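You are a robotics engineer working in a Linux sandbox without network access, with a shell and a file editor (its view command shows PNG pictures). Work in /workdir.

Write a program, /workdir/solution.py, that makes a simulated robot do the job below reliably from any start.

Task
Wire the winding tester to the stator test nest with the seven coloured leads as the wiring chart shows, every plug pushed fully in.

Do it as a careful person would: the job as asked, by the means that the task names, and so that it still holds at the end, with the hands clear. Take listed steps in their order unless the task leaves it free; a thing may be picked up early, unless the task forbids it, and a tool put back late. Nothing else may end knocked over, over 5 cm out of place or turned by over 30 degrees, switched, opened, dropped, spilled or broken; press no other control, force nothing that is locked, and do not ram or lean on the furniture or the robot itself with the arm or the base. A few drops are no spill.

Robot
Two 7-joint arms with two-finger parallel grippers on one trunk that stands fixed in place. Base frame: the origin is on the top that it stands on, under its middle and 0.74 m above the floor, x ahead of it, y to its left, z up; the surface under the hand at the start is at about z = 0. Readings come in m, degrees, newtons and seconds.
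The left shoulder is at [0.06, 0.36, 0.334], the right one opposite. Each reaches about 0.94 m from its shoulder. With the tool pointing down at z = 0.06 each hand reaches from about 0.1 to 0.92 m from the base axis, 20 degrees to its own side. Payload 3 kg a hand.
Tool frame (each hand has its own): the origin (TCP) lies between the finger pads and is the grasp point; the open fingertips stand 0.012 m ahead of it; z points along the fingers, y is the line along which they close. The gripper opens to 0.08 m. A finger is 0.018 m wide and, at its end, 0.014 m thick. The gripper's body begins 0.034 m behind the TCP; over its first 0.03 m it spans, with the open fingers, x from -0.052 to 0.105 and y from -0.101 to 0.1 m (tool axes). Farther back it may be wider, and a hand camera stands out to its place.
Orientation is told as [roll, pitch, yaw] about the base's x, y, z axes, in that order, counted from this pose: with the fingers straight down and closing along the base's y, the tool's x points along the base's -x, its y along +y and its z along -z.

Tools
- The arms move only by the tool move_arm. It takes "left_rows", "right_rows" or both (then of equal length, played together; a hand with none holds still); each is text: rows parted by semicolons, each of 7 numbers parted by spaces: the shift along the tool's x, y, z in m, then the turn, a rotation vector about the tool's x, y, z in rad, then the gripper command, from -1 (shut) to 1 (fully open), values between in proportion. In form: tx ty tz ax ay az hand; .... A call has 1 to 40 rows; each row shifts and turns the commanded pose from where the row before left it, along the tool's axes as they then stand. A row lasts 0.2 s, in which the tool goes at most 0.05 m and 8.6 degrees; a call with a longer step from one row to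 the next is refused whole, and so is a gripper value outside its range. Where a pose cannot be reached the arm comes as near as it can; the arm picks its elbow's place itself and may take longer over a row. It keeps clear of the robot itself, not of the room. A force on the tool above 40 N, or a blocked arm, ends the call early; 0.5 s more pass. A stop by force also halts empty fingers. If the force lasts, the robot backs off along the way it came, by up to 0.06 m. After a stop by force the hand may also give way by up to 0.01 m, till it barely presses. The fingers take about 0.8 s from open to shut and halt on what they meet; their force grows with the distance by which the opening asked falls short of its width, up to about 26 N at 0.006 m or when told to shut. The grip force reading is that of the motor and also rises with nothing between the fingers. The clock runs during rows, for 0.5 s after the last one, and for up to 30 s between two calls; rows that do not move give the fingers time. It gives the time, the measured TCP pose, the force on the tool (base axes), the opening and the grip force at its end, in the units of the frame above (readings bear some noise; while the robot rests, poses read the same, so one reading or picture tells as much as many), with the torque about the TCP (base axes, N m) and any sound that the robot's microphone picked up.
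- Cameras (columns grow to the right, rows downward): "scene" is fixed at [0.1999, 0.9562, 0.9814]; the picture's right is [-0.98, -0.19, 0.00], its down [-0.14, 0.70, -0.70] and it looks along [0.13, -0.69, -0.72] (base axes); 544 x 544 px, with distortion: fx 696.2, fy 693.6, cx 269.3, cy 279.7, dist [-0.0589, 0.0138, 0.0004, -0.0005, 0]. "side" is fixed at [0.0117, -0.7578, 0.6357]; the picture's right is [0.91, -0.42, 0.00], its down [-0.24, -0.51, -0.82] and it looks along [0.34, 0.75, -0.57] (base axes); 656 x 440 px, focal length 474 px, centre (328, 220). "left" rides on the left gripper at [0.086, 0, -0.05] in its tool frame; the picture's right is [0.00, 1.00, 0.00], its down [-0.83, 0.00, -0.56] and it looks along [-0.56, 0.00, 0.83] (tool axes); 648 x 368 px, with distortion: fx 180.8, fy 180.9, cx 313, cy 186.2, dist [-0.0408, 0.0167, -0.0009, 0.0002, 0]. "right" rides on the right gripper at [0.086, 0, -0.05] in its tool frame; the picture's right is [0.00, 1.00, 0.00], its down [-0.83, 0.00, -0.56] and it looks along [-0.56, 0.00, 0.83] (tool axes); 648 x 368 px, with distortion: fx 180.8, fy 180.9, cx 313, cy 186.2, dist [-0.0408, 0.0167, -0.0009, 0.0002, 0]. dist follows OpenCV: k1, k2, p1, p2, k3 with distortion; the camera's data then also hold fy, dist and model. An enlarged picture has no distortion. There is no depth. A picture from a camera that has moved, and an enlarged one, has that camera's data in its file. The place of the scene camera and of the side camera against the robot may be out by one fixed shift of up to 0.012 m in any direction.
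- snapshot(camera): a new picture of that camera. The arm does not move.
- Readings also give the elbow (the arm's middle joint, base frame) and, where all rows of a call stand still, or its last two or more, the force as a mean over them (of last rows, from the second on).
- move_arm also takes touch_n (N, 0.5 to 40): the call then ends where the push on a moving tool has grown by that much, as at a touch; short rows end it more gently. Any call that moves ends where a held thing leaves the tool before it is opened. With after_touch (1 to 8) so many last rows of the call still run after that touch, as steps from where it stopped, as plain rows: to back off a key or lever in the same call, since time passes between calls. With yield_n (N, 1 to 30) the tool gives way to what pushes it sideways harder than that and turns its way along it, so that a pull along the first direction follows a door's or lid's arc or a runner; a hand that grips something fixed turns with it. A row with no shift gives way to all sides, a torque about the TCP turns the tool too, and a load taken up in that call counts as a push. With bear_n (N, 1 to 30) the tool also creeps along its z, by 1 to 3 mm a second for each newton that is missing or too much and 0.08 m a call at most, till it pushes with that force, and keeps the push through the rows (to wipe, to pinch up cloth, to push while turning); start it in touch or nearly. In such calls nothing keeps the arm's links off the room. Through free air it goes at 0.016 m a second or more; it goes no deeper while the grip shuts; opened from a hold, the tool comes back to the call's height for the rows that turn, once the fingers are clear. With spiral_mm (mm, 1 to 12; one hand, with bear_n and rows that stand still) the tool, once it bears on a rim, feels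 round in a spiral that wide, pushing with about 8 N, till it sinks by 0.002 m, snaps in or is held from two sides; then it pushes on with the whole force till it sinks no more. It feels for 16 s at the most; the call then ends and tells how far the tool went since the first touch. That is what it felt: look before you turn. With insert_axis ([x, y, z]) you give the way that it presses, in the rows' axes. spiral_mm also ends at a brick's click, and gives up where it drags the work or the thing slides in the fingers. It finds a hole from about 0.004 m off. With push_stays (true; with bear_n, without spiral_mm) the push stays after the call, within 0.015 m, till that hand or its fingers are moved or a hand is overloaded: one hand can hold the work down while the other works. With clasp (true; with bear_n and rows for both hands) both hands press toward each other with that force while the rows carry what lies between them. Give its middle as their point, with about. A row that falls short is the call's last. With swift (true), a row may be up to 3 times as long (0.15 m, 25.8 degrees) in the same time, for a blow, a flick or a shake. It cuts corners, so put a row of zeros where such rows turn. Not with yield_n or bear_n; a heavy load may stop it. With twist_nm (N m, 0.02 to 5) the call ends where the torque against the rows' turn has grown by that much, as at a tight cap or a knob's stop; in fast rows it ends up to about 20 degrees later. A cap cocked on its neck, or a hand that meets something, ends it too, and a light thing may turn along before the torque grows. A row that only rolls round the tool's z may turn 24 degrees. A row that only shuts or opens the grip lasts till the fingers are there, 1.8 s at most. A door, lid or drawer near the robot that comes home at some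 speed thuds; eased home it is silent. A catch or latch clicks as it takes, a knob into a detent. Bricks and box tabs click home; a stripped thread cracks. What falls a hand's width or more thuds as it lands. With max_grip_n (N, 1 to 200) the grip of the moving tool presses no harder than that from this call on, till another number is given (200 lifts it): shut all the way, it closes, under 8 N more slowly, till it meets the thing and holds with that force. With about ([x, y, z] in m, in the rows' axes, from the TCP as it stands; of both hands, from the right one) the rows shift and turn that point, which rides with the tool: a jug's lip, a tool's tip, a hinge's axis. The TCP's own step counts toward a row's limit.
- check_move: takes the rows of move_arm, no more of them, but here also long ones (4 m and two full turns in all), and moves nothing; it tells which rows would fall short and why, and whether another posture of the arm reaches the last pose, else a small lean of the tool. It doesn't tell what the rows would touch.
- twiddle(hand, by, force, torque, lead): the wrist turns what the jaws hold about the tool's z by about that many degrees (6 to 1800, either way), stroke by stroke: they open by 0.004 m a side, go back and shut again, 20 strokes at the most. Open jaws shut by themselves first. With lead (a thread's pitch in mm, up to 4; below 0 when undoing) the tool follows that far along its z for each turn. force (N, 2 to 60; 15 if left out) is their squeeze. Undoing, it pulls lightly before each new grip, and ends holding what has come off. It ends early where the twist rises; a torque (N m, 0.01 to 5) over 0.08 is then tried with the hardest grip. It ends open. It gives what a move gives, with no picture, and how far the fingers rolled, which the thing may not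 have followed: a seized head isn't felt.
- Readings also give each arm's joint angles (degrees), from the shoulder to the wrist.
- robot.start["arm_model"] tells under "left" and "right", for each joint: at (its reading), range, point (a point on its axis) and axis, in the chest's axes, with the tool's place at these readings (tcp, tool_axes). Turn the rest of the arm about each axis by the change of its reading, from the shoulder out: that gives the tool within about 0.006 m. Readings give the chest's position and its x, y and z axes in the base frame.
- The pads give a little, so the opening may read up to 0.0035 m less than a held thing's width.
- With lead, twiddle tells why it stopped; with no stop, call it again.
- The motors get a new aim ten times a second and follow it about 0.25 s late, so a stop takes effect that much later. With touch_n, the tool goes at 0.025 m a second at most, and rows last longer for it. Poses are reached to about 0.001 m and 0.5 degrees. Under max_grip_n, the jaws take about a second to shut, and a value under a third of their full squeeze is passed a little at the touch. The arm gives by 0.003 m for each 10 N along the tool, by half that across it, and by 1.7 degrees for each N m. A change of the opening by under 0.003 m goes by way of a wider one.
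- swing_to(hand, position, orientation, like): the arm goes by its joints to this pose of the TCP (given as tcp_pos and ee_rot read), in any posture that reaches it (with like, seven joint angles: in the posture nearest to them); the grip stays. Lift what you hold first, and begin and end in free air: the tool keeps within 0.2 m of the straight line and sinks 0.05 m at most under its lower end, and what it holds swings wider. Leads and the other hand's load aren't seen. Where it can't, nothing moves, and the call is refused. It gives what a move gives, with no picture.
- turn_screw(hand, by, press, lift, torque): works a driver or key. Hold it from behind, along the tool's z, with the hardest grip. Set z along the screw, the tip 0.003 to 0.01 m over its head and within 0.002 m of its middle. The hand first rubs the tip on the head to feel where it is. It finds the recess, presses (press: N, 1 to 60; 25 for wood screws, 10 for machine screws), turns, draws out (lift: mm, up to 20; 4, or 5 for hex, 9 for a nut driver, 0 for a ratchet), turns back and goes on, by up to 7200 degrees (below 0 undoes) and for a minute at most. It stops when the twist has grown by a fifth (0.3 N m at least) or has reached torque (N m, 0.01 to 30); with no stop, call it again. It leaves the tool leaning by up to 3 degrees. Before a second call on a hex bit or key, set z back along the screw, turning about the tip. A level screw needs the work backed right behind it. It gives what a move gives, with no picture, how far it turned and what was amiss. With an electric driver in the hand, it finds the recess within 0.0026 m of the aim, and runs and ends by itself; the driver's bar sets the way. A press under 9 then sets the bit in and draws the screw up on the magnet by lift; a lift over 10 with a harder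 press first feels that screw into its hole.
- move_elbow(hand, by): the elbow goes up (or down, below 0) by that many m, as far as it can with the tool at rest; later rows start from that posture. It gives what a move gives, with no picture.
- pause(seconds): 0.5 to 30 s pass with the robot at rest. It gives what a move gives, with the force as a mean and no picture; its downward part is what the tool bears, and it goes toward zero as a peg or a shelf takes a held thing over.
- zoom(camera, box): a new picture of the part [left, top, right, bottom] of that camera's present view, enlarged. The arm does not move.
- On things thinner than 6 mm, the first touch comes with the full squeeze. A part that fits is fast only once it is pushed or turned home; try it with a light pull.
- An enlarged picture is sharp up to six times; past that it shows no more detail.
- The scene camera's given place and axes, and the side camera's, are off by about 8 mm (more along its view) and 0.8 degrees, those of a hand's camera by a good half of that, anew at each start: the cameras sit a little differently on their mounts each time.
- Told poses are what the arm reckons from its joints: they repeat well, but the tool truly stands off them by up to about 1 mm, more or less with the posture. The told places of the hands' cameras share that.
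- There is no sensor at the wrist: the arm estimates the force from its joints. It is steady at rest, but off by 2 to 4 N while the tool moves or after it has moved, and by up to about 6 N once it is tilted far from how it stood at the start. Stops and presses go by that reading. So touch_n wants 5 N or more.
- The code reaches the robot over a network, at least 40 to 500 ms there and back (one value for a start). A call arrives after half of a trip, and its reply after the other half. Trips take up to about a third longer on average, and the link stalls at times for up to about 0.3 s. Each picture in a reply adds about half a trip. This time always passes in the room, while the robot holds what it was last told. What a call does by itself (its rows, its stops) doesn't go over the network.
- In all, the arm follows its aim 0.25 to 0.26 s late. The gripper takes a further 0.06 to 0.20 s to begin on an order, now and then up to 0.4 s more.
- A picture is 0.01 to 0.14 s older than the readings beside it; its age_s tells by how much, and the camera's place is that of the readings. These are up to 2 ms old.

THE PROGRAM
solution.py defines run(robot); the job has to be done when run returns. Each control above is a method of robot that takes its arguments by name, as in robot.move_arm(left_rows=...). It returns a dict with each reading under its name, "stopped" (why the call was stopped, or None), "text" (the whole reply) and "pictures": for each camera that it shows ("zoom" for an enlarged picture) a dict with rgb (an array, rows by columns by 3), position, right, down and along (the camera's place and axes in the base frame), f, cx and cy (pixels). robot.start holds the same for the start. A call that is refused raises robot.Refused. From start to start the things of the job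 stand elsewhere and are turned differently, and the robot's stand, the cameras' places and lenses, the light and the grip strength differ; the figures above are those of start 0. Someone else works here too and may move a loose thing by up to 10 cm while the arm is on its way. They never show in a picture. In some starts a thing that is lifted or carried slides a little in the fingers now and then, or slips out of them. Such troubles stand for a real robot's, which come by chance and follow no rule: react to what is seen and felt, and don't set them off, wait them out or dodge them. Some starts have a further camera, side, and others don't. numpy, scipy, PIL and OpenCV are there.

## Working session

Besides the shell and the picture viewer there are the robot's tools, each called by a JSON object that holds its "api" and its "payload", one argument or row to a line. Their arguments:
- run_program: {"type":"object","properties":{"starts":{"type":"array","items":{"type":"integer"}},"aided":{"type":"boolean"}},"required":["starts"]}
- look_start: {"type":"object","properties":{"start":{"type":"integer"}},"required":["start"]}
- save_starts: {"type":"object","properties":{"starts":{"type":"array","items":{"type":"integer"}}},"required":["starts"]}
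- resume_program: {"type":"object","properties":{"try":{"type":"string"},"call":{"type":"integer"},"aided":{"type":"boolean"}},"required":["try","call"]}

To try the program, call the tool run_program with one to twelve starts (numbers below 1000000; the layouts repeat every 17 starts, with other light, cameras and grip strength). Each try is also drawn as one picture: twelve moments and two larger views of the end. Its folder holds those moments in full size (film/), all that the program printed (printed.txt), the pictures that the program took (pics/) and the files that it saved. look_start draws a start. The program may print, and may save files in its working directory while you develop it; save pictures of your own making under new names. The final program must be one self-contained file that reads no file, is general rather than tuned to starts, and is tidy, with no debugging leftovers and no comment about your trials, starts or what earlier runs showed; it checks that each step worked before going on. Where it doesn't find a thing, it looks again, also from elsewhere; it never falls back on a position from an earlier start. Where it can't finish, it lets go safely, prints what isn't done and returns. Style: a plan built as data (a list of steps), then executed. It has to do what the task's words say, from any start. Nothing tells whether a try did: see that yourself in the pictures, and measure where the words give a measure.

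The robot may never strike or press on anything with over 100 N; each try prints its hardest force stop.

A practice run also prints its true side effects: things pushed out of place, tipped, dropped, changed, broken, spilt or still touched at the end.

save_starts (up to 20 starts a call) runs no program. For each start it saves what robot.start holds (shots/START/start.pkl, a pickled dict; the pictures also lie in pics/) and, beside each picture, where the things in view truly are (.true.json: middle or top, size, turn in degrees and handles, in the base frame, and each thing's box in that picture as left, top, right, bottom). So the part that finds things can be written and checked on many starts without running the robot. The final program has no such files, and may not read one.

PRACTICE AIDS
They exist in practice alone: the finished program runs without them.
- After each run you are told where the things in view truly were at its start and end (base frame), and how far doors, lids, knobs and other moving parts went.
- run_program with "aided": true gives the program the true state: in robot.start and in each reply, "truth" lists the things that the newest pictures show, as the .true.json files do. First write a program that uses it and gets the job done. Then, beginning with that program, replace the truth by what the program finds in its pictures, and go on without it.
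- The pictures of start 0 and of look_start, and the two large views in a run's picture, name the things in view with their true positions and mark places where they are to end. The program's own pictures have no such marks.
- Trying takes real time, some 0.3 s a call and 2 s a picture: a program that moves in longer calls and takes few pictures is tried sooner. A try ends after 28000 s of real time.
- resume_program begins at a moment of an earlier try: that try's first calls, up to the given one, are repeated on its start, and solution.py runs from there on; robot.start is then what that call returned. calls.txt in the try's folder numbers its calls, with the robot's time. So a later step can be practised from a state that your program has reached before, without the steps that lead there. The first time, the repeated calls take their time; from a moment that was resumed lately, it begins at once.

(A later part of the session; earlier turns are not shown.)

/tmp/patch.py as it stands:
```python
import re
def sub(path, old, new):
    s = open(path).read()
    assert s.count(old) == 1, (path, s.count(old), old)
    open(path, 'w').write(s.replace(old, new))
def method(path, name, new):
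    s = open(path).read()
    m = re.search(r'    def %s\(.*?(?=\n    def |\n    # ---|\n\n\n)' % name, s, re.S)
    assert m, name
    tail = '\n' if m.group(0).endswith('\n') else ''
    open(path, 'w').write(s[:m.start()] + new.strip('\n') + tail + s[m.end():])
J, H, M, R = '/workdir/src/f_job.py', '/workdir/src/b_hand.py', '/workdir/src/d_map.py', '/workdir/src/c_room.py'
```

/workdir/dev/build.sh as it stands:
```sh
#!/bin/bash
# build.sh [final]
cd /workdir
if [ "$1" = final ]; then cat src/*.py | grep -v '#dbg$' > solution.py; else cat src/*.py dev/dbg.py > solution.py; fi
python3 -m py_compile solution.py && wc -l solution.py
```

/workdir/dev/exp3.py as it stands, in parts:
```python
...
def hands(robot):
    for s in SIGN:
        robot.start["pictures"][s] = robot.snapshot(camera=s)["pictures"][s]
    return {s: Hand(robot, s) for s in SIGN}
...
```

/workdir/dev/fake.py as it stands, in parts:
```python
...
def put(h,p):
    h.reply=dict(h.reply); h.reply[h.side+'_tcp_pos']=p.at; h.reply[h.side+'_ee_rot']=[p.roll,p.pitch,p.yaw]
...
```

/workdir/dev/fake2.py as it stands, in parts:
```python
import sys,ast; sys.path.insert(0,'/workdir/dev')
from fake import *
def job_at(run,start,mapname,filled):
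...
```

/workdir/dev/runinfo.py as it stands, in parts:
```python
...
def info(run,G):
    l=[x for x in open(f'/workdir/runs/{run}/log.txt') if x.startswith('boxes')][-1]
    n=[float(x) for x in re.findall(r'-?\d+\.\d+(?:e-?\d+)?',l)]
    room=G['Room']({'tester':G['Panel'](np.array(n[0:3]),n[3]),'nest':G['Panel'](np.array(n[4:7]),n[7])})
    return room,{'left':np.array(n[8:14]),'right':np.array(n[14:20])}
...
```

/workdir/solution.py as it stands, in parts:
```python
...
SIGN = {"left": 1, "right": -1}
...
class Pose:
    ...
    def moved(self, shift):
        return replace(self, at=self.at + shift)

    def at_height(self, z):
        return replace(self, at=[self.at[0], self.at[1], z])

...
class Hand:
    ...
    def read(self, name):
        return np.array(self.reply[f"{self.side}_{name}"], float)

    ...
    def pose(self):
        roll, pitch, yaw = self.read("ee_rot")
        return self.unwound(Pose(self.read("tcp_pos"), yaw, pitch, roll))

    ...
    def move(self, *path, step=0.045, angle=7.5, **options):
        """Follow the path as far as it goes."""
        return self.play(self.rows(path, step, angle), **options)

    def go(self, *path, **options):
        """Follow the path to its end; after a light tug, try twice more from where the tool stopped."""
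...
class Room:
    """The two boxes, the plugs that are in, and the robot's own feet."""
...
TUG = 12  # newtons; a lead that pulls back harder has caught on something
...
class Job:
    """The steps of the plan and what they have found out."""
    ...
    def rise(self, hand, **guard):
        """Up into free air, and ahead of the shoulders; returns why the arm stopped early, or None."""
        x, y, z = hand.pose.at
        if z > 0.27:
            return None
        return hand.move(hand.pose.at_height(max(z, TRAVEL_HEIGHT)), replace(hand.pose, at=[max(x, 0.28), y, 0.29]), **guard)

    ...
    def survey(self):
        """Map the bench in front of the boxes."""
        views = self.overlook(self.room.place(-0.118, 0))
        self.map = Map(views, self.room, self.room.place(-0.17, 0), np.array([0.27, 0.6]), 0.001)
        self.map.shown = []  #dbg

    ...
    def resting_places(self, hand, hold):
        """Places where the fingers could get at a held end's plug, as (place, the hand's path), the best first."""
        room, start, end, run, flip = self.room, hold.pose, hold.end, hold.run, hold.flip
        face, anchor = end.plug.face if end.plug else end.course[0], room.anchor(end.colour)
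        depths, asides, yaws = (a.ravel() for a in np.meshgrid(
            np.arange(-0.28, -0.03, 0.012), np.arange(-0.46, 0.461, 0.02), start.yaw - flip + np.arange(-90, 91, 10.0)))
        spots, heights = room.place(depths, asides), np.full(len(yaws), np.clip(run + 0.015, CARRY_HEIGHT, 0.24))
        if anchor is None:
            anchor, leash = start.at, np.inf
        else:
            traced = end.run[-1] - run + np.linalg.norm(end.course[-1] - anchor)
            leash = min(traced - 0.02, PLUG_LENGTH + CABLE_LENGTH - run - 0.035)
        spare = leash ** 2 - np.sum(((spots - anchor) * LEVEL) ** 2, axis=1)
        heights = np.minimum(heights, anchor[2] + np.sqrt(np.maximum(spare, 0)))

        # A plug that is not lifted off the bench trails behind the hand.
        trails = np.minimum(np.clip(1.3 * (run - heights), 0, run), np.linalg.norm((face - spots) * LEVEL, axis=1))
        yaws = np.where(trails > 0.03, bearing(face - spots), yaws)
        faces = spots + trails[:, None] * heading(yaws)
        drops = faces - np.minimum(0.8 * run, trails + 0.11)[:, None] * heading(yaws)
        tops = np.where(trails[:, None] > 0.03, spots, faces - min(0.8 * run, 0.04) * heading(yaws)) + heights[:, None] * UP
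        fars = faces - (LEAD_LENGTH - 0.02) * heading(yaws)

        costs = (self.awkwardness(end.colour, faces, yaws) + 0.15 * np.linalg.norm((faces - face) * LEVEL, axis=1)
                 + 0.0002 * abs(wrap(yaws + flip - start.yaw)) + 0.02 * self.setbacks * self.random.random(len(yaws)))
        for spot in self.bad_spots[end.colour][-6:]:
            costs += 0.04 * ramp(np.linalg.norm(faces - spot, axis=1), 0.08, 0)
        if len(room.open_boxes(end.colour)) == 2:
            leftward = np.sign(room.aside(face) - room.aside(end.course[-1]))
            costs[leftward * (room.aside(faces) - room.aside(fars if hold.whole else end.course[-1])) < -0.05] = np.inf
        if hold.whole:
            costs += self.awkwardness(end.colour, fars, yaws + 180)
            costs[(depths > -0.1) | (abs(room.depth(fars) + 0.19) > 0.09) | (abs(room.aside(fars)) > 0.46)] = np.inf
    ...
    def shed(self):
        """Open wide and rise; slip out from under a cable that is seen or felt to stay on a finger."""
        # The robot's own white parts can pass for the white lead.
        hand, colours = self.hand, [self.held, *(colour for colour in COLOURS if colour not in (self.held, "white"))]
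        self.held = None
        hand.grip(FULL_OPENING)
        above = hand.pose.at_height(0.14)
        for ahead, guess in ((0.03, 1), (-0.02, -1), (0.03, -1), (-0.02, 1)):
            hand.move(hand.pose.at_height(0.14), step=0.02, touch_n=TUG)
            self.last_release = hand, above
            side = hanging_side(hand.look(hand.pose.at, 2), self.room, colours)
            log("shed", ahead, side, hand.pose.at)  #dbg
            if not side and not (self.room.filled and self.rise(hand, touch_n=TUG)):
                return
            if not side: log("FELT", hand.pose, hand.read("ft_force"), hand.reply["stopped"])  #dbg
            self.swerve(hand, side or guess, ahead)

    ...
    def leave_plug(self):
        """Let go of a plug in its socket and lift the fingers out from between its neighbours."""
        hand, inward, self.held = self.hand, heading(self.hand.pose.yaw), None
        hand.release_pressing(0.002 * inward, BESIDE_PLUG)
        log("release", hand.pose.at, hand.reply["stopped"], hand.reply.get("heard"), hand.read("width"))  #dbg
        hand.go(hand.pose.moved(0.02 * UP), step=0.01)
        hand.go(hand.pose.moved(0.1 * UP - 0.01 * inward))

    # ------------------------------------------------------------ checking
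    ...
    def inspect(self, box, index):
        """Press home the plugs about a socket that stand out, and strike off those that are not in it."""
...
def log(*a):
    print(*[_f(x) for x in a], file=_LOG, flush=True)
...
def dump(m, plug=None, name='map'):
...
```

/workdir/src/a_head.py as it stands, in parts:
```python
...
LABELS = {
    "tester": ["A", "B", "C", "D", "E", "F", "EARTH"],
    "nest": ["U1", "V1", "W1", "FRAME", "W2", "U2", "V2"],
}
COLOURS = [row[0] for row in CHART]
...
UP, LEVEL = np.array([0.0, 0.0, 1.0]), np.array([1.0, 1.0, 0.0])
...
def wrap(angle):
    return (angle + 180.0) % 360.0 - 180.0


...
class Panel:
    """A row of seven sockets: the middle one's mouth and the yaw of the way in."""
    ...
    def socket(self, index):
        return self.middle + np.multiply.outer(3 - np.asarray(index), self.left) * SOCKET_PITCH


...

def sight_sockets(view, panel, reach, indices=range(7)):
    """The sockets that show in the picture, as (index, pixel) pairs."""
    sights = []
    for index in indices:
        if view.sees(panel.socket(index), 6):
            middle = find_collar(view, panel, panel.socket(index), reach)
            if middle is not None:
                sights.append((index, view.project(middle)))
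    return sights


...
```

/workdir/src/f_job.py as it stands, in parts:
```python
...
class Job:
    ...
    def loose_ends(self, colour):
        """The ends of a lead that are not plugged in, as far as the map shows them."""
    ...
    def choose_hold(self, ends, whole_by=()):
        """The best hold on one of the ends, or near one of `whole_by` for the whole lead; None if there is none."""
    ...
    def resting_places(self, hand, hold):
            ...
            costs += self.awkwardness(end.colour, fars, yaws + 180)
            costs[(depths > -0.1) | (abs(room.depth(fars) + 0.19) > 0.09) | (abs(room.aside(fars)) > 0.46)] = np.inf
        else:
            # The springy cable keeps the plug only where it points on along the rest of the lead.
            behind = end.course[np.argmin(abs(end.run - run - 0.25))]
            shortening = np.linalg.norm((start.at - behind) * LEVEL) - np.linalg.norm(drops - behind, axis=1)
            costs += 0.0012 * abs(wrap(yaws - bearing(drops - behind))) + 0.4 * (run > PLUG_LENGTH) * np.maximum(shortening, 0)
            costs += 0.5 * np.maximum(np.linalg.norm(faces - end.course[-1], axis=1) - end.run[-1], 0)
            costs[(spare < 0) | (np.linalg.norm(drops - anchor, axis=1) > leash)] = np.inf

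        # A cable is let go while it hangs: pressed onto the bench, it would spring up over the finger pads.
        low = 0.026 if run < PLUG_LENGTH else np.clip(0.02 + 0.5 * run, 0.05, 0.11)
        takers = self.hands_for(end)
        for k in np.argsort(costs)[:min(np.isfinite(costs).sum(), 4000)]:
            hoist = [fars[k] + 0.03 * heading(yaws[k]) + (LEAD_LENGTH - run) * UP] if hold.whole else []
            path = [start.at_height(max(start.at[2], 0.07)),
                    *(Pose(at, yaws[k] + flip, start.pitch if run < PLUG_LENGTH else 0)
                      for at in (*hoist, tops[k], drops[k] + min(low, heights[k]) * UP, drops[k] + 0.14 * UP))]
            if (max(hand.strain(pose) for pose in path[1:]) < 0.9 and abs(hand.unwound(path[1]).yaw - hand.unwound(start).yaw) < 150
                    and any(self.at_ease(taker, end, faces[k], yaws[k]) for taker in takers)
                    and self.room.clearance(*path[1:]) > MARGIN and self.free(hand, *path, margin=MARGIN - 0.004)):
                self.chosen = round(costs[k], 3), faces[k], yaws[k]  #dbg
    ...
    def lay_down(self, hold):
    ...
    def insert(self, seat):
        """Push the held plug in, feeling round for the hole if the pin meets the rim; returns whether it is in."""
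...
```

View /workdir/pics/m.png

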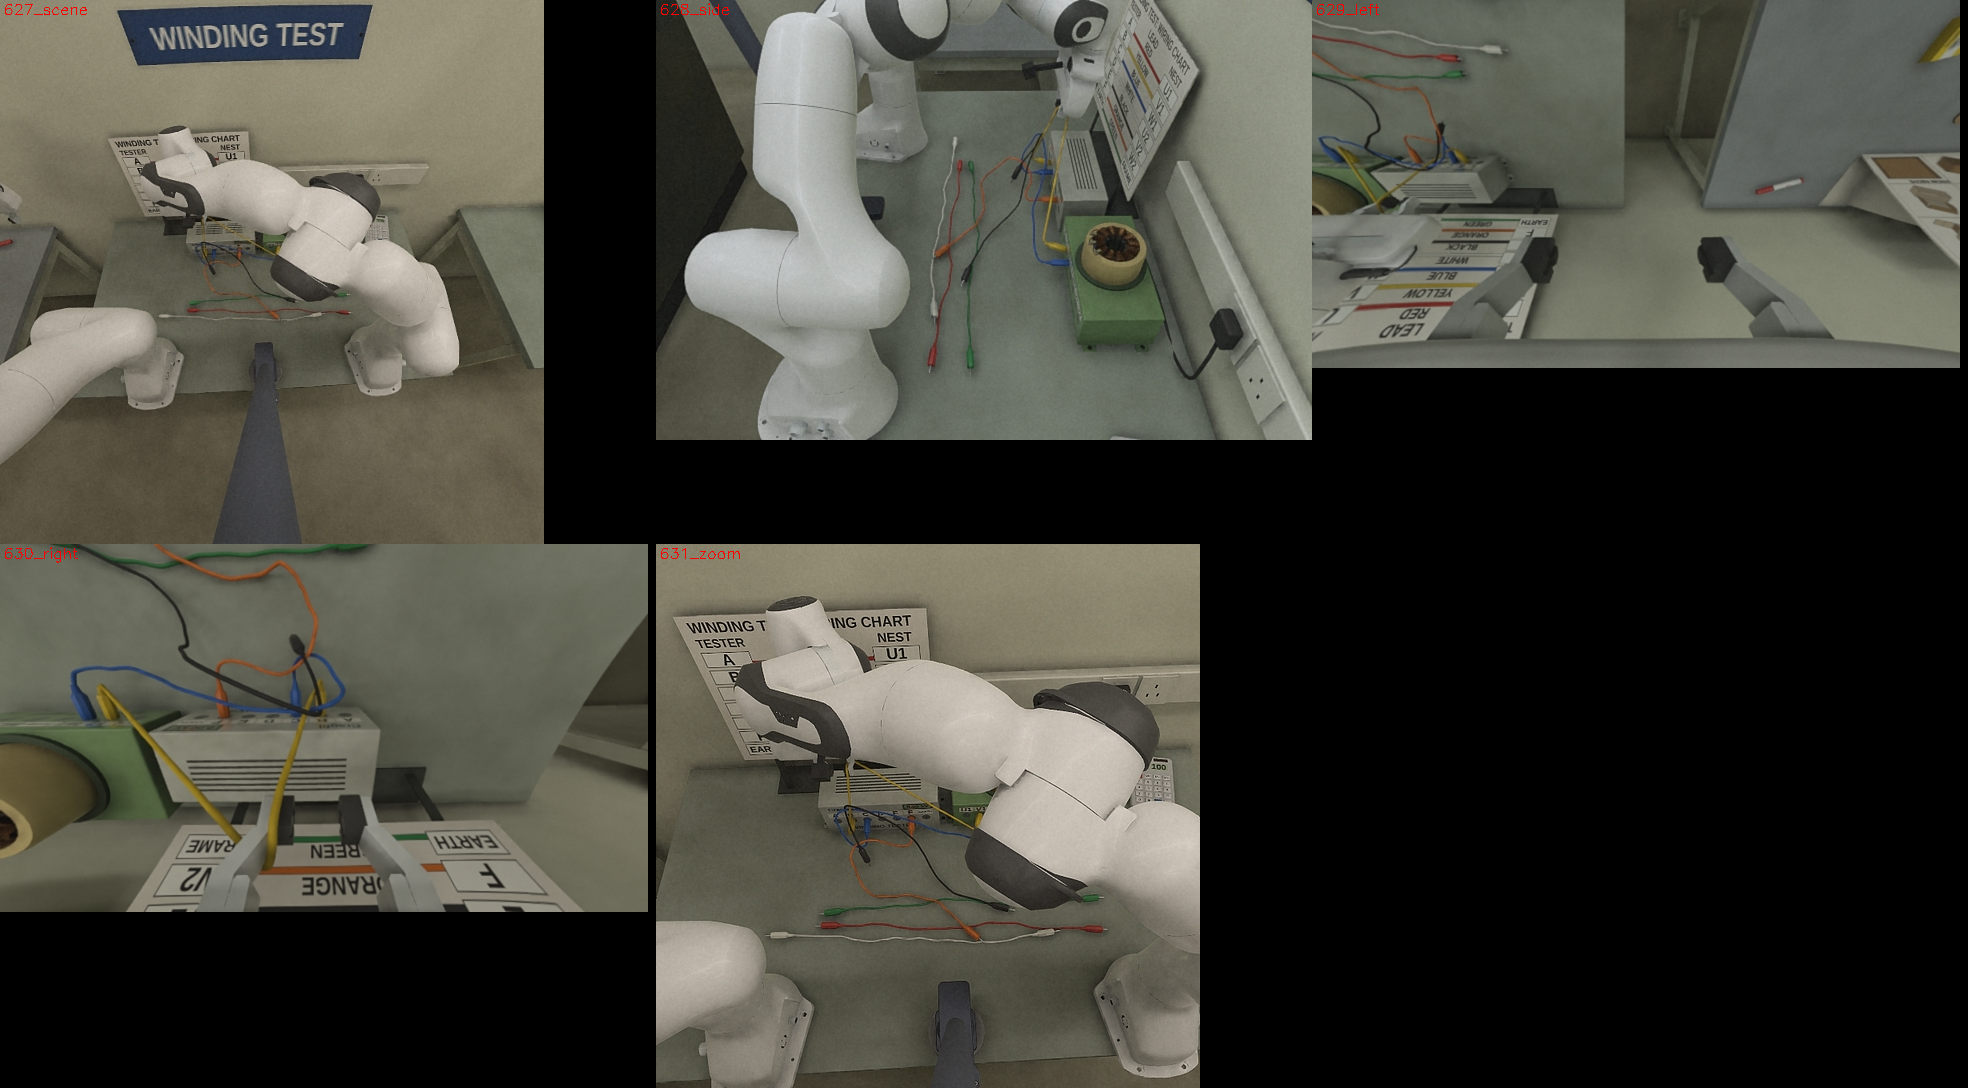

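```bash
cd /workdir; cat dev/exp3.py; cat dev/runinfo.py; cat dev/dbg.py; grep -c FELT runs/020_*/log.txt
```

```text
MODE = 0
def hands(robot):
    for s in SIGN:
        robot.start["pictures"][s] = robot.snapshot(camera=s)["pictures"][s]
    return {s: Hand(robot, s) for s in SIGN}
def shot(h, name):
    v = h.look(h.pose.at, 2.2)
    cv2.imwrite(name + '.jpg', np.clip(v.rgb[:, :, ::-1] * 1.4, 0, 255).astype(np.uint8))
    log(name, h.pose, h.read('width'), h.read('ft_force'))
def run(robot):
    H = hands(robot); h = H['right']; h.opening = 0
    h.go(h.pose.at_height(0.07), Pose([.1824, .1945, .1421], 119.7), step=0.022, angle=6, touch_n=12)
    if MODE == 0:
        h.go(Pose([.2369, .099, .026], 119.7), step=0.012, touch_n=12)
        h.grip(0.08); shot(h, 'a0')
        h.move(h.pose.at_height(0.14), step=0.025); shot(h, 'a1')
        for k, side in enumerate((-1, -1)):
            low = h.pose.at_height(0.035)
            off = low.moved(0.05 * side * heading(low.yaw + 90) + 0.03 * heading(low.yaw))
            h.move(low, off, step=0.01, touch_n=12); shot(h, f'a{2+2*k}')
            h.move(h.pose.at_height(0.14), step=0.025, touch_n=12); shot(h, f'a{3+2*k}')
    else:
        h.go(Pose([.218, .132, .08], 119.7), step=0.012, touch_n=12); shot(h, 'b0')
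        h.grip(0.08); shot(h, 'b1')
        h.move(h.pose.at_height(0.14), step=0.025); shot(h, 'b2')
import re,ast,numpy as np
def info(run,G):
    l=[x for x in open(f'/workdir/runs/{run}/log.txt') if x.startswith('boxes')][-1]
    n=[float(x) for x in re.findall(r'-?\d+\.\d+(?:e-?\d+)?',l)]
    room=G['Room']({'tester':G['Panel'](np.array(n[0:3]),n[3]),'nest':G['Panel'](np.array(n[4:7]),n[7])})
    return room,{'left':np.array(n[8:14]),'right':np.array(n[14:20])}
def zooms(run):
    import glob
    fs=sorted(glob.glob(f'/workdir/runs/{run}/pics/*_zoom.png'),key=lambda f:int(f.split('/')[-1].split('_')[0]))
    return fs
def side_of(f,G):
    import json
    return json.load(open(f[:-4]+'.json'))


_LOG = open('log.txt', 'w')
_N = [0]
def _f(x):
    if isinstance(x, np.ndarray): return np.round(x, 4).tolist()
    if isinstance(x, (float, np.floating)): return round(float(x), 4)
    if isinstance(x, Pose): return 'Pose(%s y%.1f p%.1f r%.1f)' % (_f(x.at), x.yaw, x.pitch, x.roll)
    if isinstance(x, Plug): return 'Plug(%s y%.1f s%.2f)' % (_f(x.face[:2]), x.yaw, x.score)
    if isinstance(x, Panel): return 'Panel(%s y%.2f)' % (_f(x.middle), x.yaw)
    if isinstance(x, (list, tuple)): return [_f(v) for v in x]
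    if isinstance(x, dict): return {k: _f(v) for k, v in x.items()}
    return x
def log(*a):
    print(*[_f(x) for x in a], file=_LOG, flush=True)
def truth(hand, c):
    return [(t['centre'], t.get('tilt')) for t in hand.truth if c in t['name'] and 'plug' in t['name']]
def held_truth(hand, c):
    p = hand.pose; R = turn(0, 0, p.yaw)
    return [((np.array(a) - p.at) @ R * 1000, b) for a, b in truth(hand, c) if np.linalg.norm(np.array(a) - p.at) < 0.05]
_BGR = {'red':(0,0,255),'yellow':(0,255,255),'blue':(255,80,0),'white':(255,255,255),'black':(255,0,255),'orange':(0,140,255),'green':(0,255,0)}
def dump(m, plug=None, name='map'):
    im = np.clip(m.rgb[:, :, ::-1] * 1.3, 0, 255).astype(np.uint8).copy()
    px = lambda p: tuple(int(round(x)) for x in ((p[:2] - m.low) / m.step)[::-1])
    ends = getattr(m, 'shown', [])
    for e in ends:
        for p in e.course: cv2.circle(im, px(p), 1, (255, 255, 0), -1)
    for p in [e.plug for e in ends] + [plug]:
        if p is None: continue
        l = heading(p.yaw + 90) * 0.009
        cv2.polylines(im, [np.array([px(p.face+l), px(p.point(0.014)), px(p.face-l), px(p.point(-0.032)-l), px(p.point(-0.032)+l)])], True, _BGR[p.colour], 1)
    _N[0] += 1
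    f = '%s_%03d.jpg' % (name, _N[0])
    cv2.imwrite(f, im[::-1, ::-1], [cv2.IMWRITE_JPEG_QUALITY, 92])
    return f
_LOOKS = open('looks.txt', 'w')
def log_look(hand, target):
    import sys
    p = hand.pose
    print([sys._getframe(2).f_code.co_name, hand.side, _f(p.at), _f(p.yaw), _f(p.pitch), _f(p.roll), float(hand.read('width')), _f(np.asarray(target))], file=_LOOKS, flush=True)
def chart_picture(job):
    h = job.hand
    h.move(Pose([0.40, 0.16, 0.33], 0, -10), Pose([0.38, 0.05, 0.25], 0, -40))
    h.look(np.array([0.6, 0.1, 0.2]), 1.6)
    h.move(Pose([0.40, 0.2, 0.33], 0, 0))
def callers():
    import inspect
    return [f.function for f in inspect.stack()[2:6]]
runs/020_start35/log.txt:0
runs/020_start37/log.txt:0
runs/020_start38/log.txt:0
runs/020_start41/log.txt:1
runs/020_start42/log.txt:0
runs/020_start44/log.txt:0
runs/020_start47/log.txt:0
runs/020_start48/log.txt:0
runs/020_start49/log.txt:0
runs/020_start51/log.txt:0
runs/020_start73/log.txt:0
runs/020_start90/log.txt:0
```

```bash
cd /workdir; cat > /tmp/p21.py <<'E'
exec(open('/tmp/patch.py').read())
A='/workdir/src/a_head.py'
sub(A,'def sight_sockets(view, panel, reach, indices=range(7)):','def sight_sockets(view, panel, reach):')
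sub(A,'    for index in indices:\n','    for index in range(7):\n')
sub(J,'''        hand, colours = self.hand, [self.held, *(colour for colour in COLOURS if colour not in (self.held, "white"))]
        self.held = None
''','''        colours = [colour for colour in COLOURS if colour == self.held or colour != "white"]
        colours.sort(key=lambda colour: colour != self.held)
        hand, self.held = self.hand, None
''')
sub(J,'''        hand.go(hand.pose.moved(0.1 * UP - 0.01 * inward))
''','''        before = replace(hand.pose.moved(-0.08 * inward), pitch=0).at_height(0.14)
        if self.rise(hand, touch_n=TUG):
            # A cable has caught on a finger.
            log("FELT at plug", hand.pose, hand.read("ft_force"), hand.reply["stopped"])  #dbg
            hand.move(before, step=0.02, touch_n=TUG)
            self.shed()
''')
sub(J,'''                 + 0.0002 * abs(wrap(yaws + flip - start.yaw)) + 0.02''','''                 + 0.0002 * abs(wrap(yaws + flip - start.yaw)) + 0.02''')
sub(J,'''        if anchor is None:
            anchor, leash = start.at, np.inf
''','''        if anchor is None:
            anchor, leash = start.at, np.inf
''')
E
python3 /tmp/p21.py; dev/build.sh; cat >> solution.py <<'E'
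def run(robot):
    for s in SIGN:
        robot.start["pictures"][s] = robot.snapshot(camera=s)["pictures"][s]
    job = Job(robot)
    job.room = Room({'tester': Panel(np.array(N[0:3]), N[3]), 'nest': Panel(np.array(N[4:7]), N[7])}, ['blue', 'yellow', 'orange'])
    job.hands['left'].mount, job.hands['right'].mount = np.array(N[8:14]), np.array(N[14:20])
    job.hand = job.hands['right']; job.hand.opening = 0
    job.leave_plug()
    robot.snapshot(camera='right')
    job.inspect('tester', 1)
    job.survey()
    dump(job.map)
    print(open('log.txt').read())
E
python3 - <<'E'
import re
l=[x for x in open('/workdir/runs/020_start41/log.txt') if x.startswith('boxes')][-1]
n=[float(x) for x in re.findall(r'-?\d+\.\d+(?:e-?\d+)?',l)]
open('/workdir/solution.py','a').write(f'N = {n}\n')
E
grep -n "^== \|^release" runs/020_start41/log.txt | cut -c1-60 | head -50 | awk '{print $1,$2,$3,$4}' | tr '\n' ';'
```

```text
1516 solution.py
14:== spread orange 68.9;21:== spread blue 109.5;28:== spread yellow 150.6;35:== spread black 177.9;45:== orange 213.6 [['Plug([0.3366,;54:release [0.4256, 0.0748, 0.0569];58:== orange 249.7 [['Plug([0.206,;71:== orange 325.6 [['Plug([0.2137,;86:== orange 422.1 [['Plug([0.2273,;101:== orange 512.0 [['Plug([0.2252,;110:== orange 551.3 [['Plug([0.2246,;119:== orange 590.6 [['Plug([0.2245,;128:== orange 635.4 [['Plug([0.2102,;144:== orange 729.4 [['Plug([0.2106,;153:== orange 767.0 [['Plug([0.2104,;164:== blue 816.3 [['Plug([0.2977,;173:release [0.4258, 0.1702, 0.0567];177:== blue 854.9 [['Plug([0.2915,;185:== blue 890.1 [['Plug([0.3697,;193:release [0.4256, -0.1086, 0.0576];197:== yellow 930.1 [['Plug([0.4149,;206:release [0.4272, -0.0778, 0.057];210:== yellow 967.8 [['Plug([0.3012,;226:== yellow 1073.3 [['Plug([0.3072,;235:== yellow 1116.7 [['Plug([0.37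,;245:release [0.4251, 0.2025, 0.0569];249:release [0.4262, 0.1706, 0.0537];253:release [0.4235, 0.171, 0.0538];257:release [0.436, 0.2022, 0.0546];267:== black 1240.5 [['Plug([0.238,;274:== black 1279.3 [['Plug([0.2201,;284:release [0.4296, -0.2363, 0.0562];288:== black 1324.9 [['Plug([0.1602,;298:release [0.4225, 0.1066, 0.0568];302:release [0.4263, 0.1065, 0.054];306:== green 1398.3 [['Plug([0.2496,;316:== green 1441.0 [['Plug([0.1487,;325:release [0.4263, -0.1418, 0.0568];329:release [0.4268, -0.0777, 0.054];333:== green 1493.4 [['Plug([0.1426,;342:== green 1536.4 [['Plug([0.1649,;350:release [0.4257, 0.0427, 0.0567];354:== red 1586.7 [['Plug([0.2231,;363:release [0.4257, 0.2345, 0.0569];367:== red 1624.8 [['Plug([0.2,;376:== red 1663.2 [['Plug([0.262,;384:release [0.4266, -0.0457, 0.0568];388:== white 1707.9 [['Plug([0.2075,;397:release [0.4267, -0.2062, 0.0565];401:== white 1745.3 [['Plug([0.1824,;
```

{"api": "resume_program", "payload": {
  "try": "020_start41",
  "call": 560
}}

```text
start 41: the program ran to its end; ended at 1301 s after 38 calls; force stops 0; side effects: none; picture: runs/022_start41/film.png
truly, at the start (base frame, m): white test lead middle [0.193, 0.078, 0.003]; white plug middle [0.207, 0.347, 0.006], turned 170.0 degrees; white plug middle [0.18, -0.192, 0.006], turned 133.0 degrees; red test lead middle [0.207, 0.003, 0.003]; red plug middle [0.225, 0.272, 0.006], turned 36.0 degrees; red plug middle [0.188, -0.266, 0.006], turned 136.0 degrees; green test lead middle [0.262, -0.025, 0.003]; green plug middle [0.272, 0.244, 0.006], turned 174.0 degrees; green plug middle [0.253, -0.295, 0.006], turned 164.0 degrees; black test lead middle [0.298, 0.067, 0.003]; black plug middle [0.288, 0.337, 0.006], turned 176.0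 degrees; black plug middle [0.309, -0.203, 0.006], turned 136.0 degrees; yellow test lead middle [0.335, -0.066, 0.003]; yellow plug middle [0.324, 0.203, 0.006], turned 179.0 degrees; yellow plug middle [0.346, -0.336, 0.006], turned 176.0 degrees; orange test lead middle [0.413, 0.057, 0.003]
truly, at the end (base frame, m): white test lead middle [0.186, 0.078, 0.003]; white plug middle [0.207, 0.347, 0.006], turned 157.0 degrees; white plug middle [0.183, -0.191, 0.006], turned 165.0 degrees; red test lead middle [0.207, -0.021, 0.003]; red plug middle [0.222, 0.248, 0.006], turned 17.0 degrees; red plug middle [0.185, -0.29, 0.006], turned 24.0 degrees; green test lead middle [0.255, -0.025, 0.003]; green plug middle [0.25, 0.244, 0.006], turned 178.0 degrees; green plug middle [0.253, -0.294, 0.006], turned 142.0 degrees; black test lead middle [0.322, 0.037, 0.012]; black plug middle [0.279, 0.271, 0.008], turned 24.0 degrees; black plug middle [0.217, -0.179, 0.007], turned 147.0 degrees; yellow test lead middle [0.337, 0.095, 0.062]; yellow plug middle [0.433, 0.204, 0.045], turned -107.0 degrees; yellow plug middle [0.431, -0.076, 0.045], turned -90.0 degrees; orange test lead middle [0.309, 0.131, 0.024]
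release [0.4358, 0.2022, 0.0547] None None 0.0187
FELT at plug Pose([0.4359, 0.2008, 0.1063] y-0.2 p-16.0 r0.2) [-3.5, 0.9, 0.5] stopped in row 2 (right hand): the force on the tool changed by as much as was asked; the commanded pose now lies on the row's line, as far along as the tool got
shed 0.03 0 [0.3569, 0.2018, 0.1398]
FELT Pose([0.3583, 0.2013, 0.2016] y-0.1 p-0.4 r0.9) [0.4, 1.1, -6.9] stopped in row 3 (right hand): the force on the tool changed by as much as was asked; the commanded pose now lies on the row's line, as far along as the tool got
swerve 0 Pose([0.3869, 0.2498, 0.1402] y-0.2 p0.2 r0.0) None
shed -0.02 0 [0.3869, 0.2498, 0.1403]
FELT Pose([0.3892, 0.2442, 0.1824] y-0.7 p0.4 r0.9) [-1.7, -3.4, -4.5] stopped in row 2 (right hand): the force on the tool changed by as much as was asked; the commanded pose now lies on the row's line, as far along as the tool got
swerve 0.04 Pose([0.3286, 0.1962, 0.1424] y-0.5 p0.3 r0.6) None
shed 0.03 0 [0.3284, 0.1961, 0.14]
gaps tester {'yellow': 1.1, 'blue': 0.3}
press yellow tester 0.0007
push True [-0.0008, 0.0012, -0.0005] [-1.3, 1.4, -0.3] None 0.0118
release [0.4263, 0.2029, 0.0527] None None 0.0189
gaps tester {'yellow': -0.0, 'blue': 0.3}
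swung right 1298.7 [-4.3, -33.2, 25.7, 148.6, 19.1, 82.6, 9.4]
swung left 1300.7 [23.9, -29.7, 0.6, 149.1, 8.2, 79.2, 21.5]
```

```bash
cd /workdir; python3 dev/shifts.py '020_*' 41 38 35 47 | tail -62 | cut -c1-150
```

```text
35 91 yellow  0.39 -28.0 [(0.28, -0.23, -88)] c 0.201 [ 0.3  -0.16] -106 -> (0.27, -0.17, -100) shift
35 104 yellow  0.014 28.0 [(0.27, -0.17, -100)] c 0.054 [ 0.26 -0.04] -82 -> (0.29, -0.05, -49) shift
35 112 yellow  0.014 0.0 [(0.29, -0.05, -49)] c 0.033 [ 0.32 -0.08] -59 -> (0.33, -0.08, -55) shift
35 120 yellow  0.014 0.0 [(0.33, -0.08, -55)] c 0.038 [0.31 0.04] -35 -> (0.32, 0.04, -13) shift
35 137 yellow  0.006 -28.0 [(0.33, 0.11, 5)] c 0.064 [0.37 0.16] -3 -> (0.38, 0.16, 14) shift
35 145 yellow  0.006 0.0 [(0.38, 0.16, 14)] c 0.057 [0.32 0.28] 14 -> (0.31, 0.3, 58) hover
35 172 orange  0.014 28.0 [(0.29, -0.3, -84), (0.18, 0.21, 56)] c 0.021 [0.18 0.24] 103 -> (0.19, 0.24, 79) shift
35 181 orange  0.102 0.0 [(0.29, -0.3, -84), (0.19, 0.24, 79)] c 0.068 [0.17 0.26] 112 -> (0.16, 0.28, 139) hover
35 286 black  0.214 0.0 [(0.32, 0.24, 89)] c 0.176 [ 0.2  -0.09] 139 -> (0.14, -0.01, 165) hover
35 351 red  0.102 28.0 [(0.25, 0.37, 70)] c 0.06 [0.28 0.32] 104 -> (0.3, 0.35, 68) hover
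38 14 orange S 0.022 0.0 [(0.42, -0.21, -91), (0.43, 0.36, 89)] c 0.09 [0.2 0.1] 179 -> (0.2, 0.1, -177) shift
38 21 orange SW 0.062 0.0 [(0.41, -0.28, -96), (0.2, 0.1, -177)] c 0.06 [0.22 0.22] 97 -> (0.24, 0.14, 96) hover
38 29 blue SW 0.022 -28.0 [(0.37, -0.28, -88), (0.37, 0.29, 90)] c 0.06 [0.22 0.22] 97 -> (0.3, 0.47, 70) shift
38 44 black S 0.238 0.0 [(0.3, 0.38, 91), (0.3, -0.2, -91)] c 0.067 [ 0.22 -0.26] -101 -> (0.26, -0.3, -27) shift
38 52 black S 0.062 -28.0 [(0.41, 0.09, 48), (0.26, -0.3, -27)] c 0.061 [0.32 0.1 ] 40 -> (0.32, 0.14, 51) shift
38 108 blue  0.006 -28.0 [(0.24, -0.09, -81), (0.3, 0.47, 70)] c 0.021 [0.32 0.4 ] 62 -> (0.33, 0.42, 39) hover
38 129 blue  0.342 0.0 [(0.23, -0.08, -86)] c 0.188 [ 0.23 -0.08] -125 -> (0.24, -0.08, -85) shift
38 142 blue  0.35 0.0 [(0.24, -0.08, -85)] c 0.256 [0.27 0.  ] -108 -> (0.25, -0.03, -97) shift
38 151 blue  0.078 0.0 [(0.25, -0.03, -97)] c 0.036 [0.17 0.02] -123 -> (0.18, -0.0, -99) shift
38 160 blue  0.142 0.0 [(0.18, -0.0, -99)] c 0.08 [0.24 0.12] -124 -> (0.23, 0.09, -73) shift
38 182 blue  0.086 -28.0 [(0.21, 0.12, -81)] c 0.074 [0.23 0.24] -160 -> (0.19, 0.21, -110) shift
38 191 blue  0.11 -28.0 [(0.19, 0.21, -110)] c 0.057 [0.2 0.3] -174 -> (0.18, 0.27, -114) shift
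38 200 blue  0.07 -28.0 [(0.18, 0.27, -114)] c 0.072 [0.2  0.32] 175 -> (0.15, 0.31, -139) shift
38 209 blue  0.118 0.0 [(0.15, 0.31, -139)] c 0.097 [0.23 0.12] -145 -> (0.22, 0.07, -84) shift
38 218 blue  0.07 0.0 [(0.22, 0.07, -84)] c 0.072 [0.17 0.06] -132 -> (0.17, 0.04, -124) shift
38 227 blue  0.086 0.0 [(0.17, 0.04, -124)] c 0.087 [0.17 0.02] -116 -> (0.18, 0.0, -93) shift
38 244 blue  0.014 0.0 [(0.2, 0.17, -164)] c 0.026 [0.26 0.28] -153 -> (0.16, 0.3, -145) shift
38 252 blue  0.102 0.0 [(0.16, 0.3, -145)] c 0.028 [0.19 0.3 ] -179 -> (0.16, 0.27, -129) shift
38 261 blue  0.086 -28.0 [(0.16, 0.27, -129)] c 0.09 [0.24 0.26] -167 -> (0.19, 0.2, -102) shift
38 270 blue  0.118 0.0 [(0.19, 0.2, -102)] c 0.069 [0.23 0.12] -148 -> (0.23, 0.04, -100) hover
38 319 black  0.014 0.0 [(0.27, -0.28, -23), (0.36, 0.05, 16)] c 0.021 [ 0.23 -0.16] -23 -> (0.23, -0.17, -18) hover
38 340 black  0.062 0.0 [(0.36, 0.05, 20)] c 0.046 [0.22 0.14] 93 -> (0.23, 0.16, 82) hover
38 400 red  0.102 28.0 [(0.26, 0.41, 86)] c 0.054 [0.3  0.32] 88 -> (0.3, 0.34, 81) hover
38 422 white  0.062 0.0 [(0.13, 0.28, 109), (0.16, -0.28, -89)] c 0.036 [0.17 0.24] 99 -> (0.17, 0.25, 100) hover
38 445 white  0.062 0.0 [(0.16, -0.28, -101)] c 0.03 [ 0.2  -0.24] -101 -> (0.21, -0.25, -88) hover
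41 14 orange SW 0.014 0.0 [(0.41, -0.23, -91), (0.42, 0.34, 87)] c 0.054 [ 0.24 -0.22] -92 -> (0.21, -0.16, -99) hover
41 59 orange  0.366 0.0 [(0.21, -0.16, -95)] c 0.256 [ 0.21 -0.16] -130 -> (0.21, -0.17, -90) shift
41 72 orange  0.27 0.0 [(0.21, -0.17, -90)] c 0.196 [ 0.26 -0.13] -134 -> (0.23, -0.11, -87) shift
41 87 orange  0.286 0.0 [(0.23, -0.11, -87)] c 0.285 [ 0.23 -0.11] -141 -> (0.23, -0.11, -92) shift
41 129 orange  0.278 0.0 [(0.21, -0.05, -87)] c 0.256 [ 0.21 -0.05] -162 -> (0.21, -0.06, -95) shift
41 178 blue  0.006 28.0 [(0.29, -0.29, -66)] c 0.045 [ 0.32 -0.08] -28 -> (0.37, -0.08, 18) hover
41 211 yellow  0.27 0.0 [(0.3, 0.06, 60)] c 0.182 [0.26 0.1 ] 132 -> (0.31, 0.06, 68) shift
41 227 yellow  0.174 -28.0 [(0.31, 0.06, 68)] c 0.063 [ 0.26 -0.2 ] -56 -> (0.37, -0.09, 21) hover
41 267 black  0.006 -28.0 [(0.24, -0.13, -107), (0.3, 0.14, -130)] c 0.055 [0.18 0.06] -168 -> (0.17, 0.05, -143) hover
41 308 green  0.062 0.0 [(0.25, 0.26, 98), (0.25, -0.31, -88)] c 0.039 [0.17 0.24] 98 -> (0.15, 0.25, 118) hover
41 334 green  0.062 28.0 [(0.14, 0.27, 124)] c 0.092 [0.17 0.2 ] 106 -> (0.16, 0.24, 117) hover
41 368 red  0.062 0.0 [(0.2, -0.21, -95)] c 0.047 [ 0.24 -0.16] -96 -> (0.26, -0.18, -68) hover
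41 441 yellow  0.11 0.0 [(0.3, -0.03, -67)] c 0.064 [ 0.23 -0.26] -101 -> (0.21, -0.22, -100) hover
47 21 orange SW 0.014 0.0 [(0.39, 0.49, 91), (0.42, -0.08, -88)] c 0.245 [0.34 0.56] 91 -> (0.34, 0.57, 90) shift
47 52 orange S 0.022 -28.0 [(0.34, -0.01, -89), (0.33, 0.56, 93)] c 0.038 [ 0.2  -0.24] -112 -> (0.18, 0.05, -148) hover
47 59 yellow S 0.174 0.0 [(0.33, 0.34, 86), (0.31, -0.19, -48)] c 0.086 [0.24 0.26] 99 -> (0.22, 0.31, 131) shift
47 121 orange  0.014 0.0 [(0.34, 0.56, 75), (0.18, 0.05, -148)] c 0.058 [0.41 0.56] 66 -> (0.41, 0.57, 63) hover
47 144 orange  0.062 0.0 [(0.2, 0.05, -142)] c 0.086 [0.2  0.02] -112 -> (0.18, 0.02, -147) hover
47 182 blue  0.214 0.0 [(0.23, -0.18, -95)] c 0.119 [ 0.23 -0.11] -90 -> (0.24, -0.14, -84) hover
47 205 blue  0.118 0.0 [(0.44, -0.02, -5)] c 0.119 [0.37 0.54] 72 -> (0.41, 0.45, 6) shift
47 214 blue  0.014 0.0 [(0.41, 0.45, 6)] c 0.063 [0.38 0.5 ] 66 -> (0.4, 0.46, 19) shift
47 222 blue  0.022 0.0 [(0.4, 0.46, 19)] c 0.064 [0.36 0.26] -2 -> (0.34, 0.23, -62) shift
47 297 green  0.062 0.0 [(0.28, 0.37, 87)] c 0.077 [0.23 0.26] 97 -> (0.25, 0.27, 69) shift
47 306 green  0.022 28.0 [(0.25, 0.27, 69)] c 0.032 [0.17 0.2 ] 97 -> (0.18, 0.21, 82) hover
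47 328 red  0.022 28.0 [(0.27, 0.47, 76), (0.18, -0.1, -90)] c 0.015 [ 0.24 -0.1 ] -82 -> (0.25, -0.11, -81) hover
47 353 red  0.11 52.0 [(0.27, 0.49, 77)] c 0.102 [0.3 0.4] 96 -> (0.32, 0.42, 62) hover
47 387 white  0.078 0.0 [(0.18, 0.32, 94)] c 0.043 [0.18 0.24] 104 -> (0.18, 0.25, 92) hover
```

```bash
cd /workdir; cat > /tmp/ev21.py <<'E'
import sys,re; sys.path.insert(0,'/workdir/dev')
from fake2 import *
import off
from shifts import shifts
out=[]
def quiet(*a):
    if a[0]=='lay': out.append('c%.3f (%.2f,%.2f) %d'%(a[1],a[2][0],a[2][1],wrap(a[3])))
    if a[0]=='  hold': out.append('%s run %.3f'%(a[1][0],a[3]))
off.log=quiet
import fake2; fake2.log=quiet
cases=[('38',151),('38',160),('38',182),('38',191),('38',209),('38',218),('38',244),('38',261),('35',104),('35',112),('35',137),('47',214),('47',222),('47',297),('41',334),('41',368),('38',445),('47',387)]
for st,line in cases[int(sys.argv[1])::2]:
    run='020_start'+st; L=open(f'/workdir/runs/{run}/log.txt').read().split('\n')
    head=[l for l in L[:line] if l.startswith('==')][-1]; col=head.split()[1]
    room,_=runinfo.info(run,globals()); filled=set()
    for l in L[:line]:
        if l.startswith('release'):
            y=float(re.findall(r'-?\d+\.\d+',l)[1]); filled.add(min(product(COLOURS,LABELS),key=lambda k:abs(room.socket(*k)[1]-y)))
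    j=job_at(run,int(st)%17,head.split()[-1],filled); out.clear()
    ends=j.loose_ends(col); p=ends[0].plug
    try:
        hold=j.choose_hold(ends); quiet('  hold',j.hand.side,hold.pose,hold.run); put(j.hand,hold.pose); j.held=col; j.lay_down(hold)
    except Exception as e: out.append(repr(e))
    print(st,line,col,'anchor %.2f'%j.room.anchor(col)[1],'from (%.2f,%.2f) %d'%(*p.face[:2],p.yaw),*out,flush=True)
E
head -20 dev/off.py; dev/build.sh; (time timeout 500 python3 /tmp/ev21.py 0 > /tmp/o0 2>&1 &  timeout 500 python3 /tmp/ev21.py 1 > /tmp/o1 2>&1; wait); cat /tmp/o0 /tmp/o1 | sort > /tmp/old; cat /tmp/old
```

```text
import sys,glob,time,json,pickle; sys.path.insert(0,'/workdir/dev')
from util import load,mont
for _f in sorted(glob.glob('/workdir/src/*.py')): exec(compile(open(_f).read(),_f,'exec'))
np.set_printoptions(precision=4,suppress=True,linewidth=200)
def toolof(p):
    cam=np.array([p['right'],p['down'],p['along']]).T
    M=np.array([[0,1,0],[-0.8266,0,-0.5629],[-0.5629,0,0.8266]]).T
    R=cam@M.T; r,pi,y=Rotation.from_matrix(R@TOOL_DOWN).as_euler('xyz',degrees=True)
    return Pose(p['position']-R@[0.086,0,-0.05],y,pi,r)
def view(f,mount=np.zeros(6),opening=0.08):
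    p=load(f); return View(p,mount,toolof(p),opening)
BGR={'red':(0,0,255),'yellow':(0,255,255),'blue':(255,80,0),'white':(255,255,255),'black':(255,0,255),'orange':(0,140,255),'green':(0,255,0)}
def draw(m,plugs,traces=(),classes=False,k=1):
    im=np.clip(m.rgb[:,:,::-1]*1.3,0,255).astype(np.uint8).copy()
    if classes:
        im=np.full_like(im,60)*m.seen[...,None].astype(np.uint8)
        for c,s in m.shares.items(): im=(im*(1-s[...,None])+s[...,None]*np.array(BGR[c])).astype(np.uint8)
    if k!=1: im=cv2.resize(im,None,fx=k,fy=k)
    px=lambda p: tuple(int(round(x)) for x in (((p[:2]-m.low)/m.step+.5)*k-.5)[::-1])
    for t in traces:
1516 solution.py
                              ~~~~^^^
                              ~~~~^^^
    ends=j.loose_ends(col); p=ends[0].plug
    ends=j.loose_ends(col); p=ends[0].plug
  File "/tmp/ev21.py", line 20, in <module>
  File "/tmp/ev21.py", line 20, in <module>
35 104 yellow anchor 0.20 from (0.27,-0.17) -100 l run 0.014 c0.056 (0.26,-0.04) -82
35 112 yellow anchor 0.20 from (0.29,-0.05) -48 l run 0.014 c0.032 (0.32,-0.08) -58
35 137 yellow anchor 0.20 from (0.33,0.11) 5 l run 0.006 c0.037 (0.34,0.06) -22
38 151 blue anchor 0.17 from (0.25,-0.03) -96 l run 0.078 c0.036 (0.17,0.02) -122
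38 160 blue anchor 0.17 from (0.18,-0.00) -98 r run 0.142 c0.070 (0.20,-0.08) -120
38 182 blue anchor 0.17 from (0.21,0.12) -80 r run 0.094 c0.038 (0.23,0.16) -140
38 191 blue anchor 0.17 from (0.19,0.21) -109 r run 0.094 c0.028 (0.23,0.14) -143
38 209 blue anchor 0.17 from (0.15,0.31) -138 r run 0.102 c0.033 (0.19,0.30) -178
38 218 blue anchor 0.17 from (0.22,0.07) -83 r run 0.070 c0.045 (0.23,0.10) -121
38 244 blue anchor 0.17 from (0.20,0.17) -163 r run 0.014 c0.019 (0.24,0.16) -123
38 261 blue anchor 0.17 from (0.16,0.27) -128 r run 0.102 c0.037 (0.19,0.30) 176
IndexError: list index out of range
IndexError: list index out of range
Traceback (most recent call last):
Traceback (most recent call last):
real	0m9.338s
user	0m8.532s
sys	0m0.616s
```

```bash
cd /workdir; cat > /tmp/p22.py <<'E'
exec(open('/tmp/patch.py').read())
sub(J,'''            costs[(spare < 0) | (np.linalg.norm(drops - anchor, axis=1) > leash)] = np.inf
''','''            costs[(spare < 0) | (np.linalg.norm(drops - anchor, axis=1) > leash)] = np.inf
        if np.isfinite(leash):
            # A lead that is in at one end springs back the less, the less slack it is left and the less it is turned.
            costs += (0.25 * np.maximum(0.42 - np.linalg.norm(faces - anchor, axis=1), 0)
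                      + 0.0003 * abs(wrap(yaws + flip - start.yaw)))
''')
E
cp src/f_job.py /tmp/f_before.py; python3 /tmp/p22.py; sed -i "s/ends=j.loose_ends(col); p=ends\[0\].plug/ends=j.loose_ends(col)\n    if not ends or not ends[0].plug: continue\n    p=ends[0].plug/" /tmp/ev21.py
(timeout 500 python3 /tmp/ev21.py 0 > /tmp/o0 2>&1 &  timeout 500 python3 /tmp/ev21.py 1 > /tmp/o1 2>&1; wait); cat /tmp/o0 /tmp/o1 | sort > /tmp/new; cat /tmp/new
```

```text
35 104 yellow anchor 0.20 from (0.27,-0.17) -100 l run 0.014 c0.093 (0.26,-0.04) -82
35 112 yellow anchor 0.20 from (0.29,-0.05) -48 l run 0.014 c0.066 (0.32,-0.08) -58
35 137 yellow anchor 0.20 from (0.33,0.11) 5 l run 0.006 c0.099 (0.30,0.02) -42
38 151 blue anchor 0.17 from (0.25,-0.03) -96 l run 0.078 c0.068 (0.22,-0.12) -102
38 160 blue anchor 0.17 from (0.18,-0.00) -98 r run 0.142 c0.092 (0.20,-0.10) -120
38 182 blue anchor 0.17 from (0.21,0.12) -80 r run 0.094 c0.093 (0.17,0.02) -130
38 191 blue anchor 0.17 from (0.19,0.21) -109 r run 0.094 c0.081 (0.20,0.28) -173
38 209 blue anchor 0.17 from (0.15,0.31) -138 r run 0.102 c0.079 (0.19,0.30) -178
38 218 blue anchor 0.17 from (0.22,0.07) -83 r run 0.070 c0.107 (0.23,0.10) -121
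38 244 blue anchor 0.17 from (0.20,0.17) -163 r run 0.014 c0.082 (0.24,0.28) -163
38 261 blue anchor 0.17 from (0.16,0.27) -128 r run 0.102 c0.082 (0.19,0.30) 176
38 445 white anchor 0.14 from (0.16,-0.28) -100 l run 0.070 c0.038 (0.20,-0.22) -100
41 334 green anchor -0.14 from (0.14,0.27) 124 r run 0.062 c0.084 (0.17,0.20) 126
41 368 red anchor 0.23 from (0.20,-0.21) -95 l run 0.062 c0.046 (0.24,-0.16) -95
47 297 green anchor -0.04 from (0.28,0.37) 86 r run 0.062 c0.098 (0.23,0.26) 96
47 387 white anchor -0.10 from (0.18,0.32) 94 r run 0.078 c0.048 (0.18,0.24) 104
```

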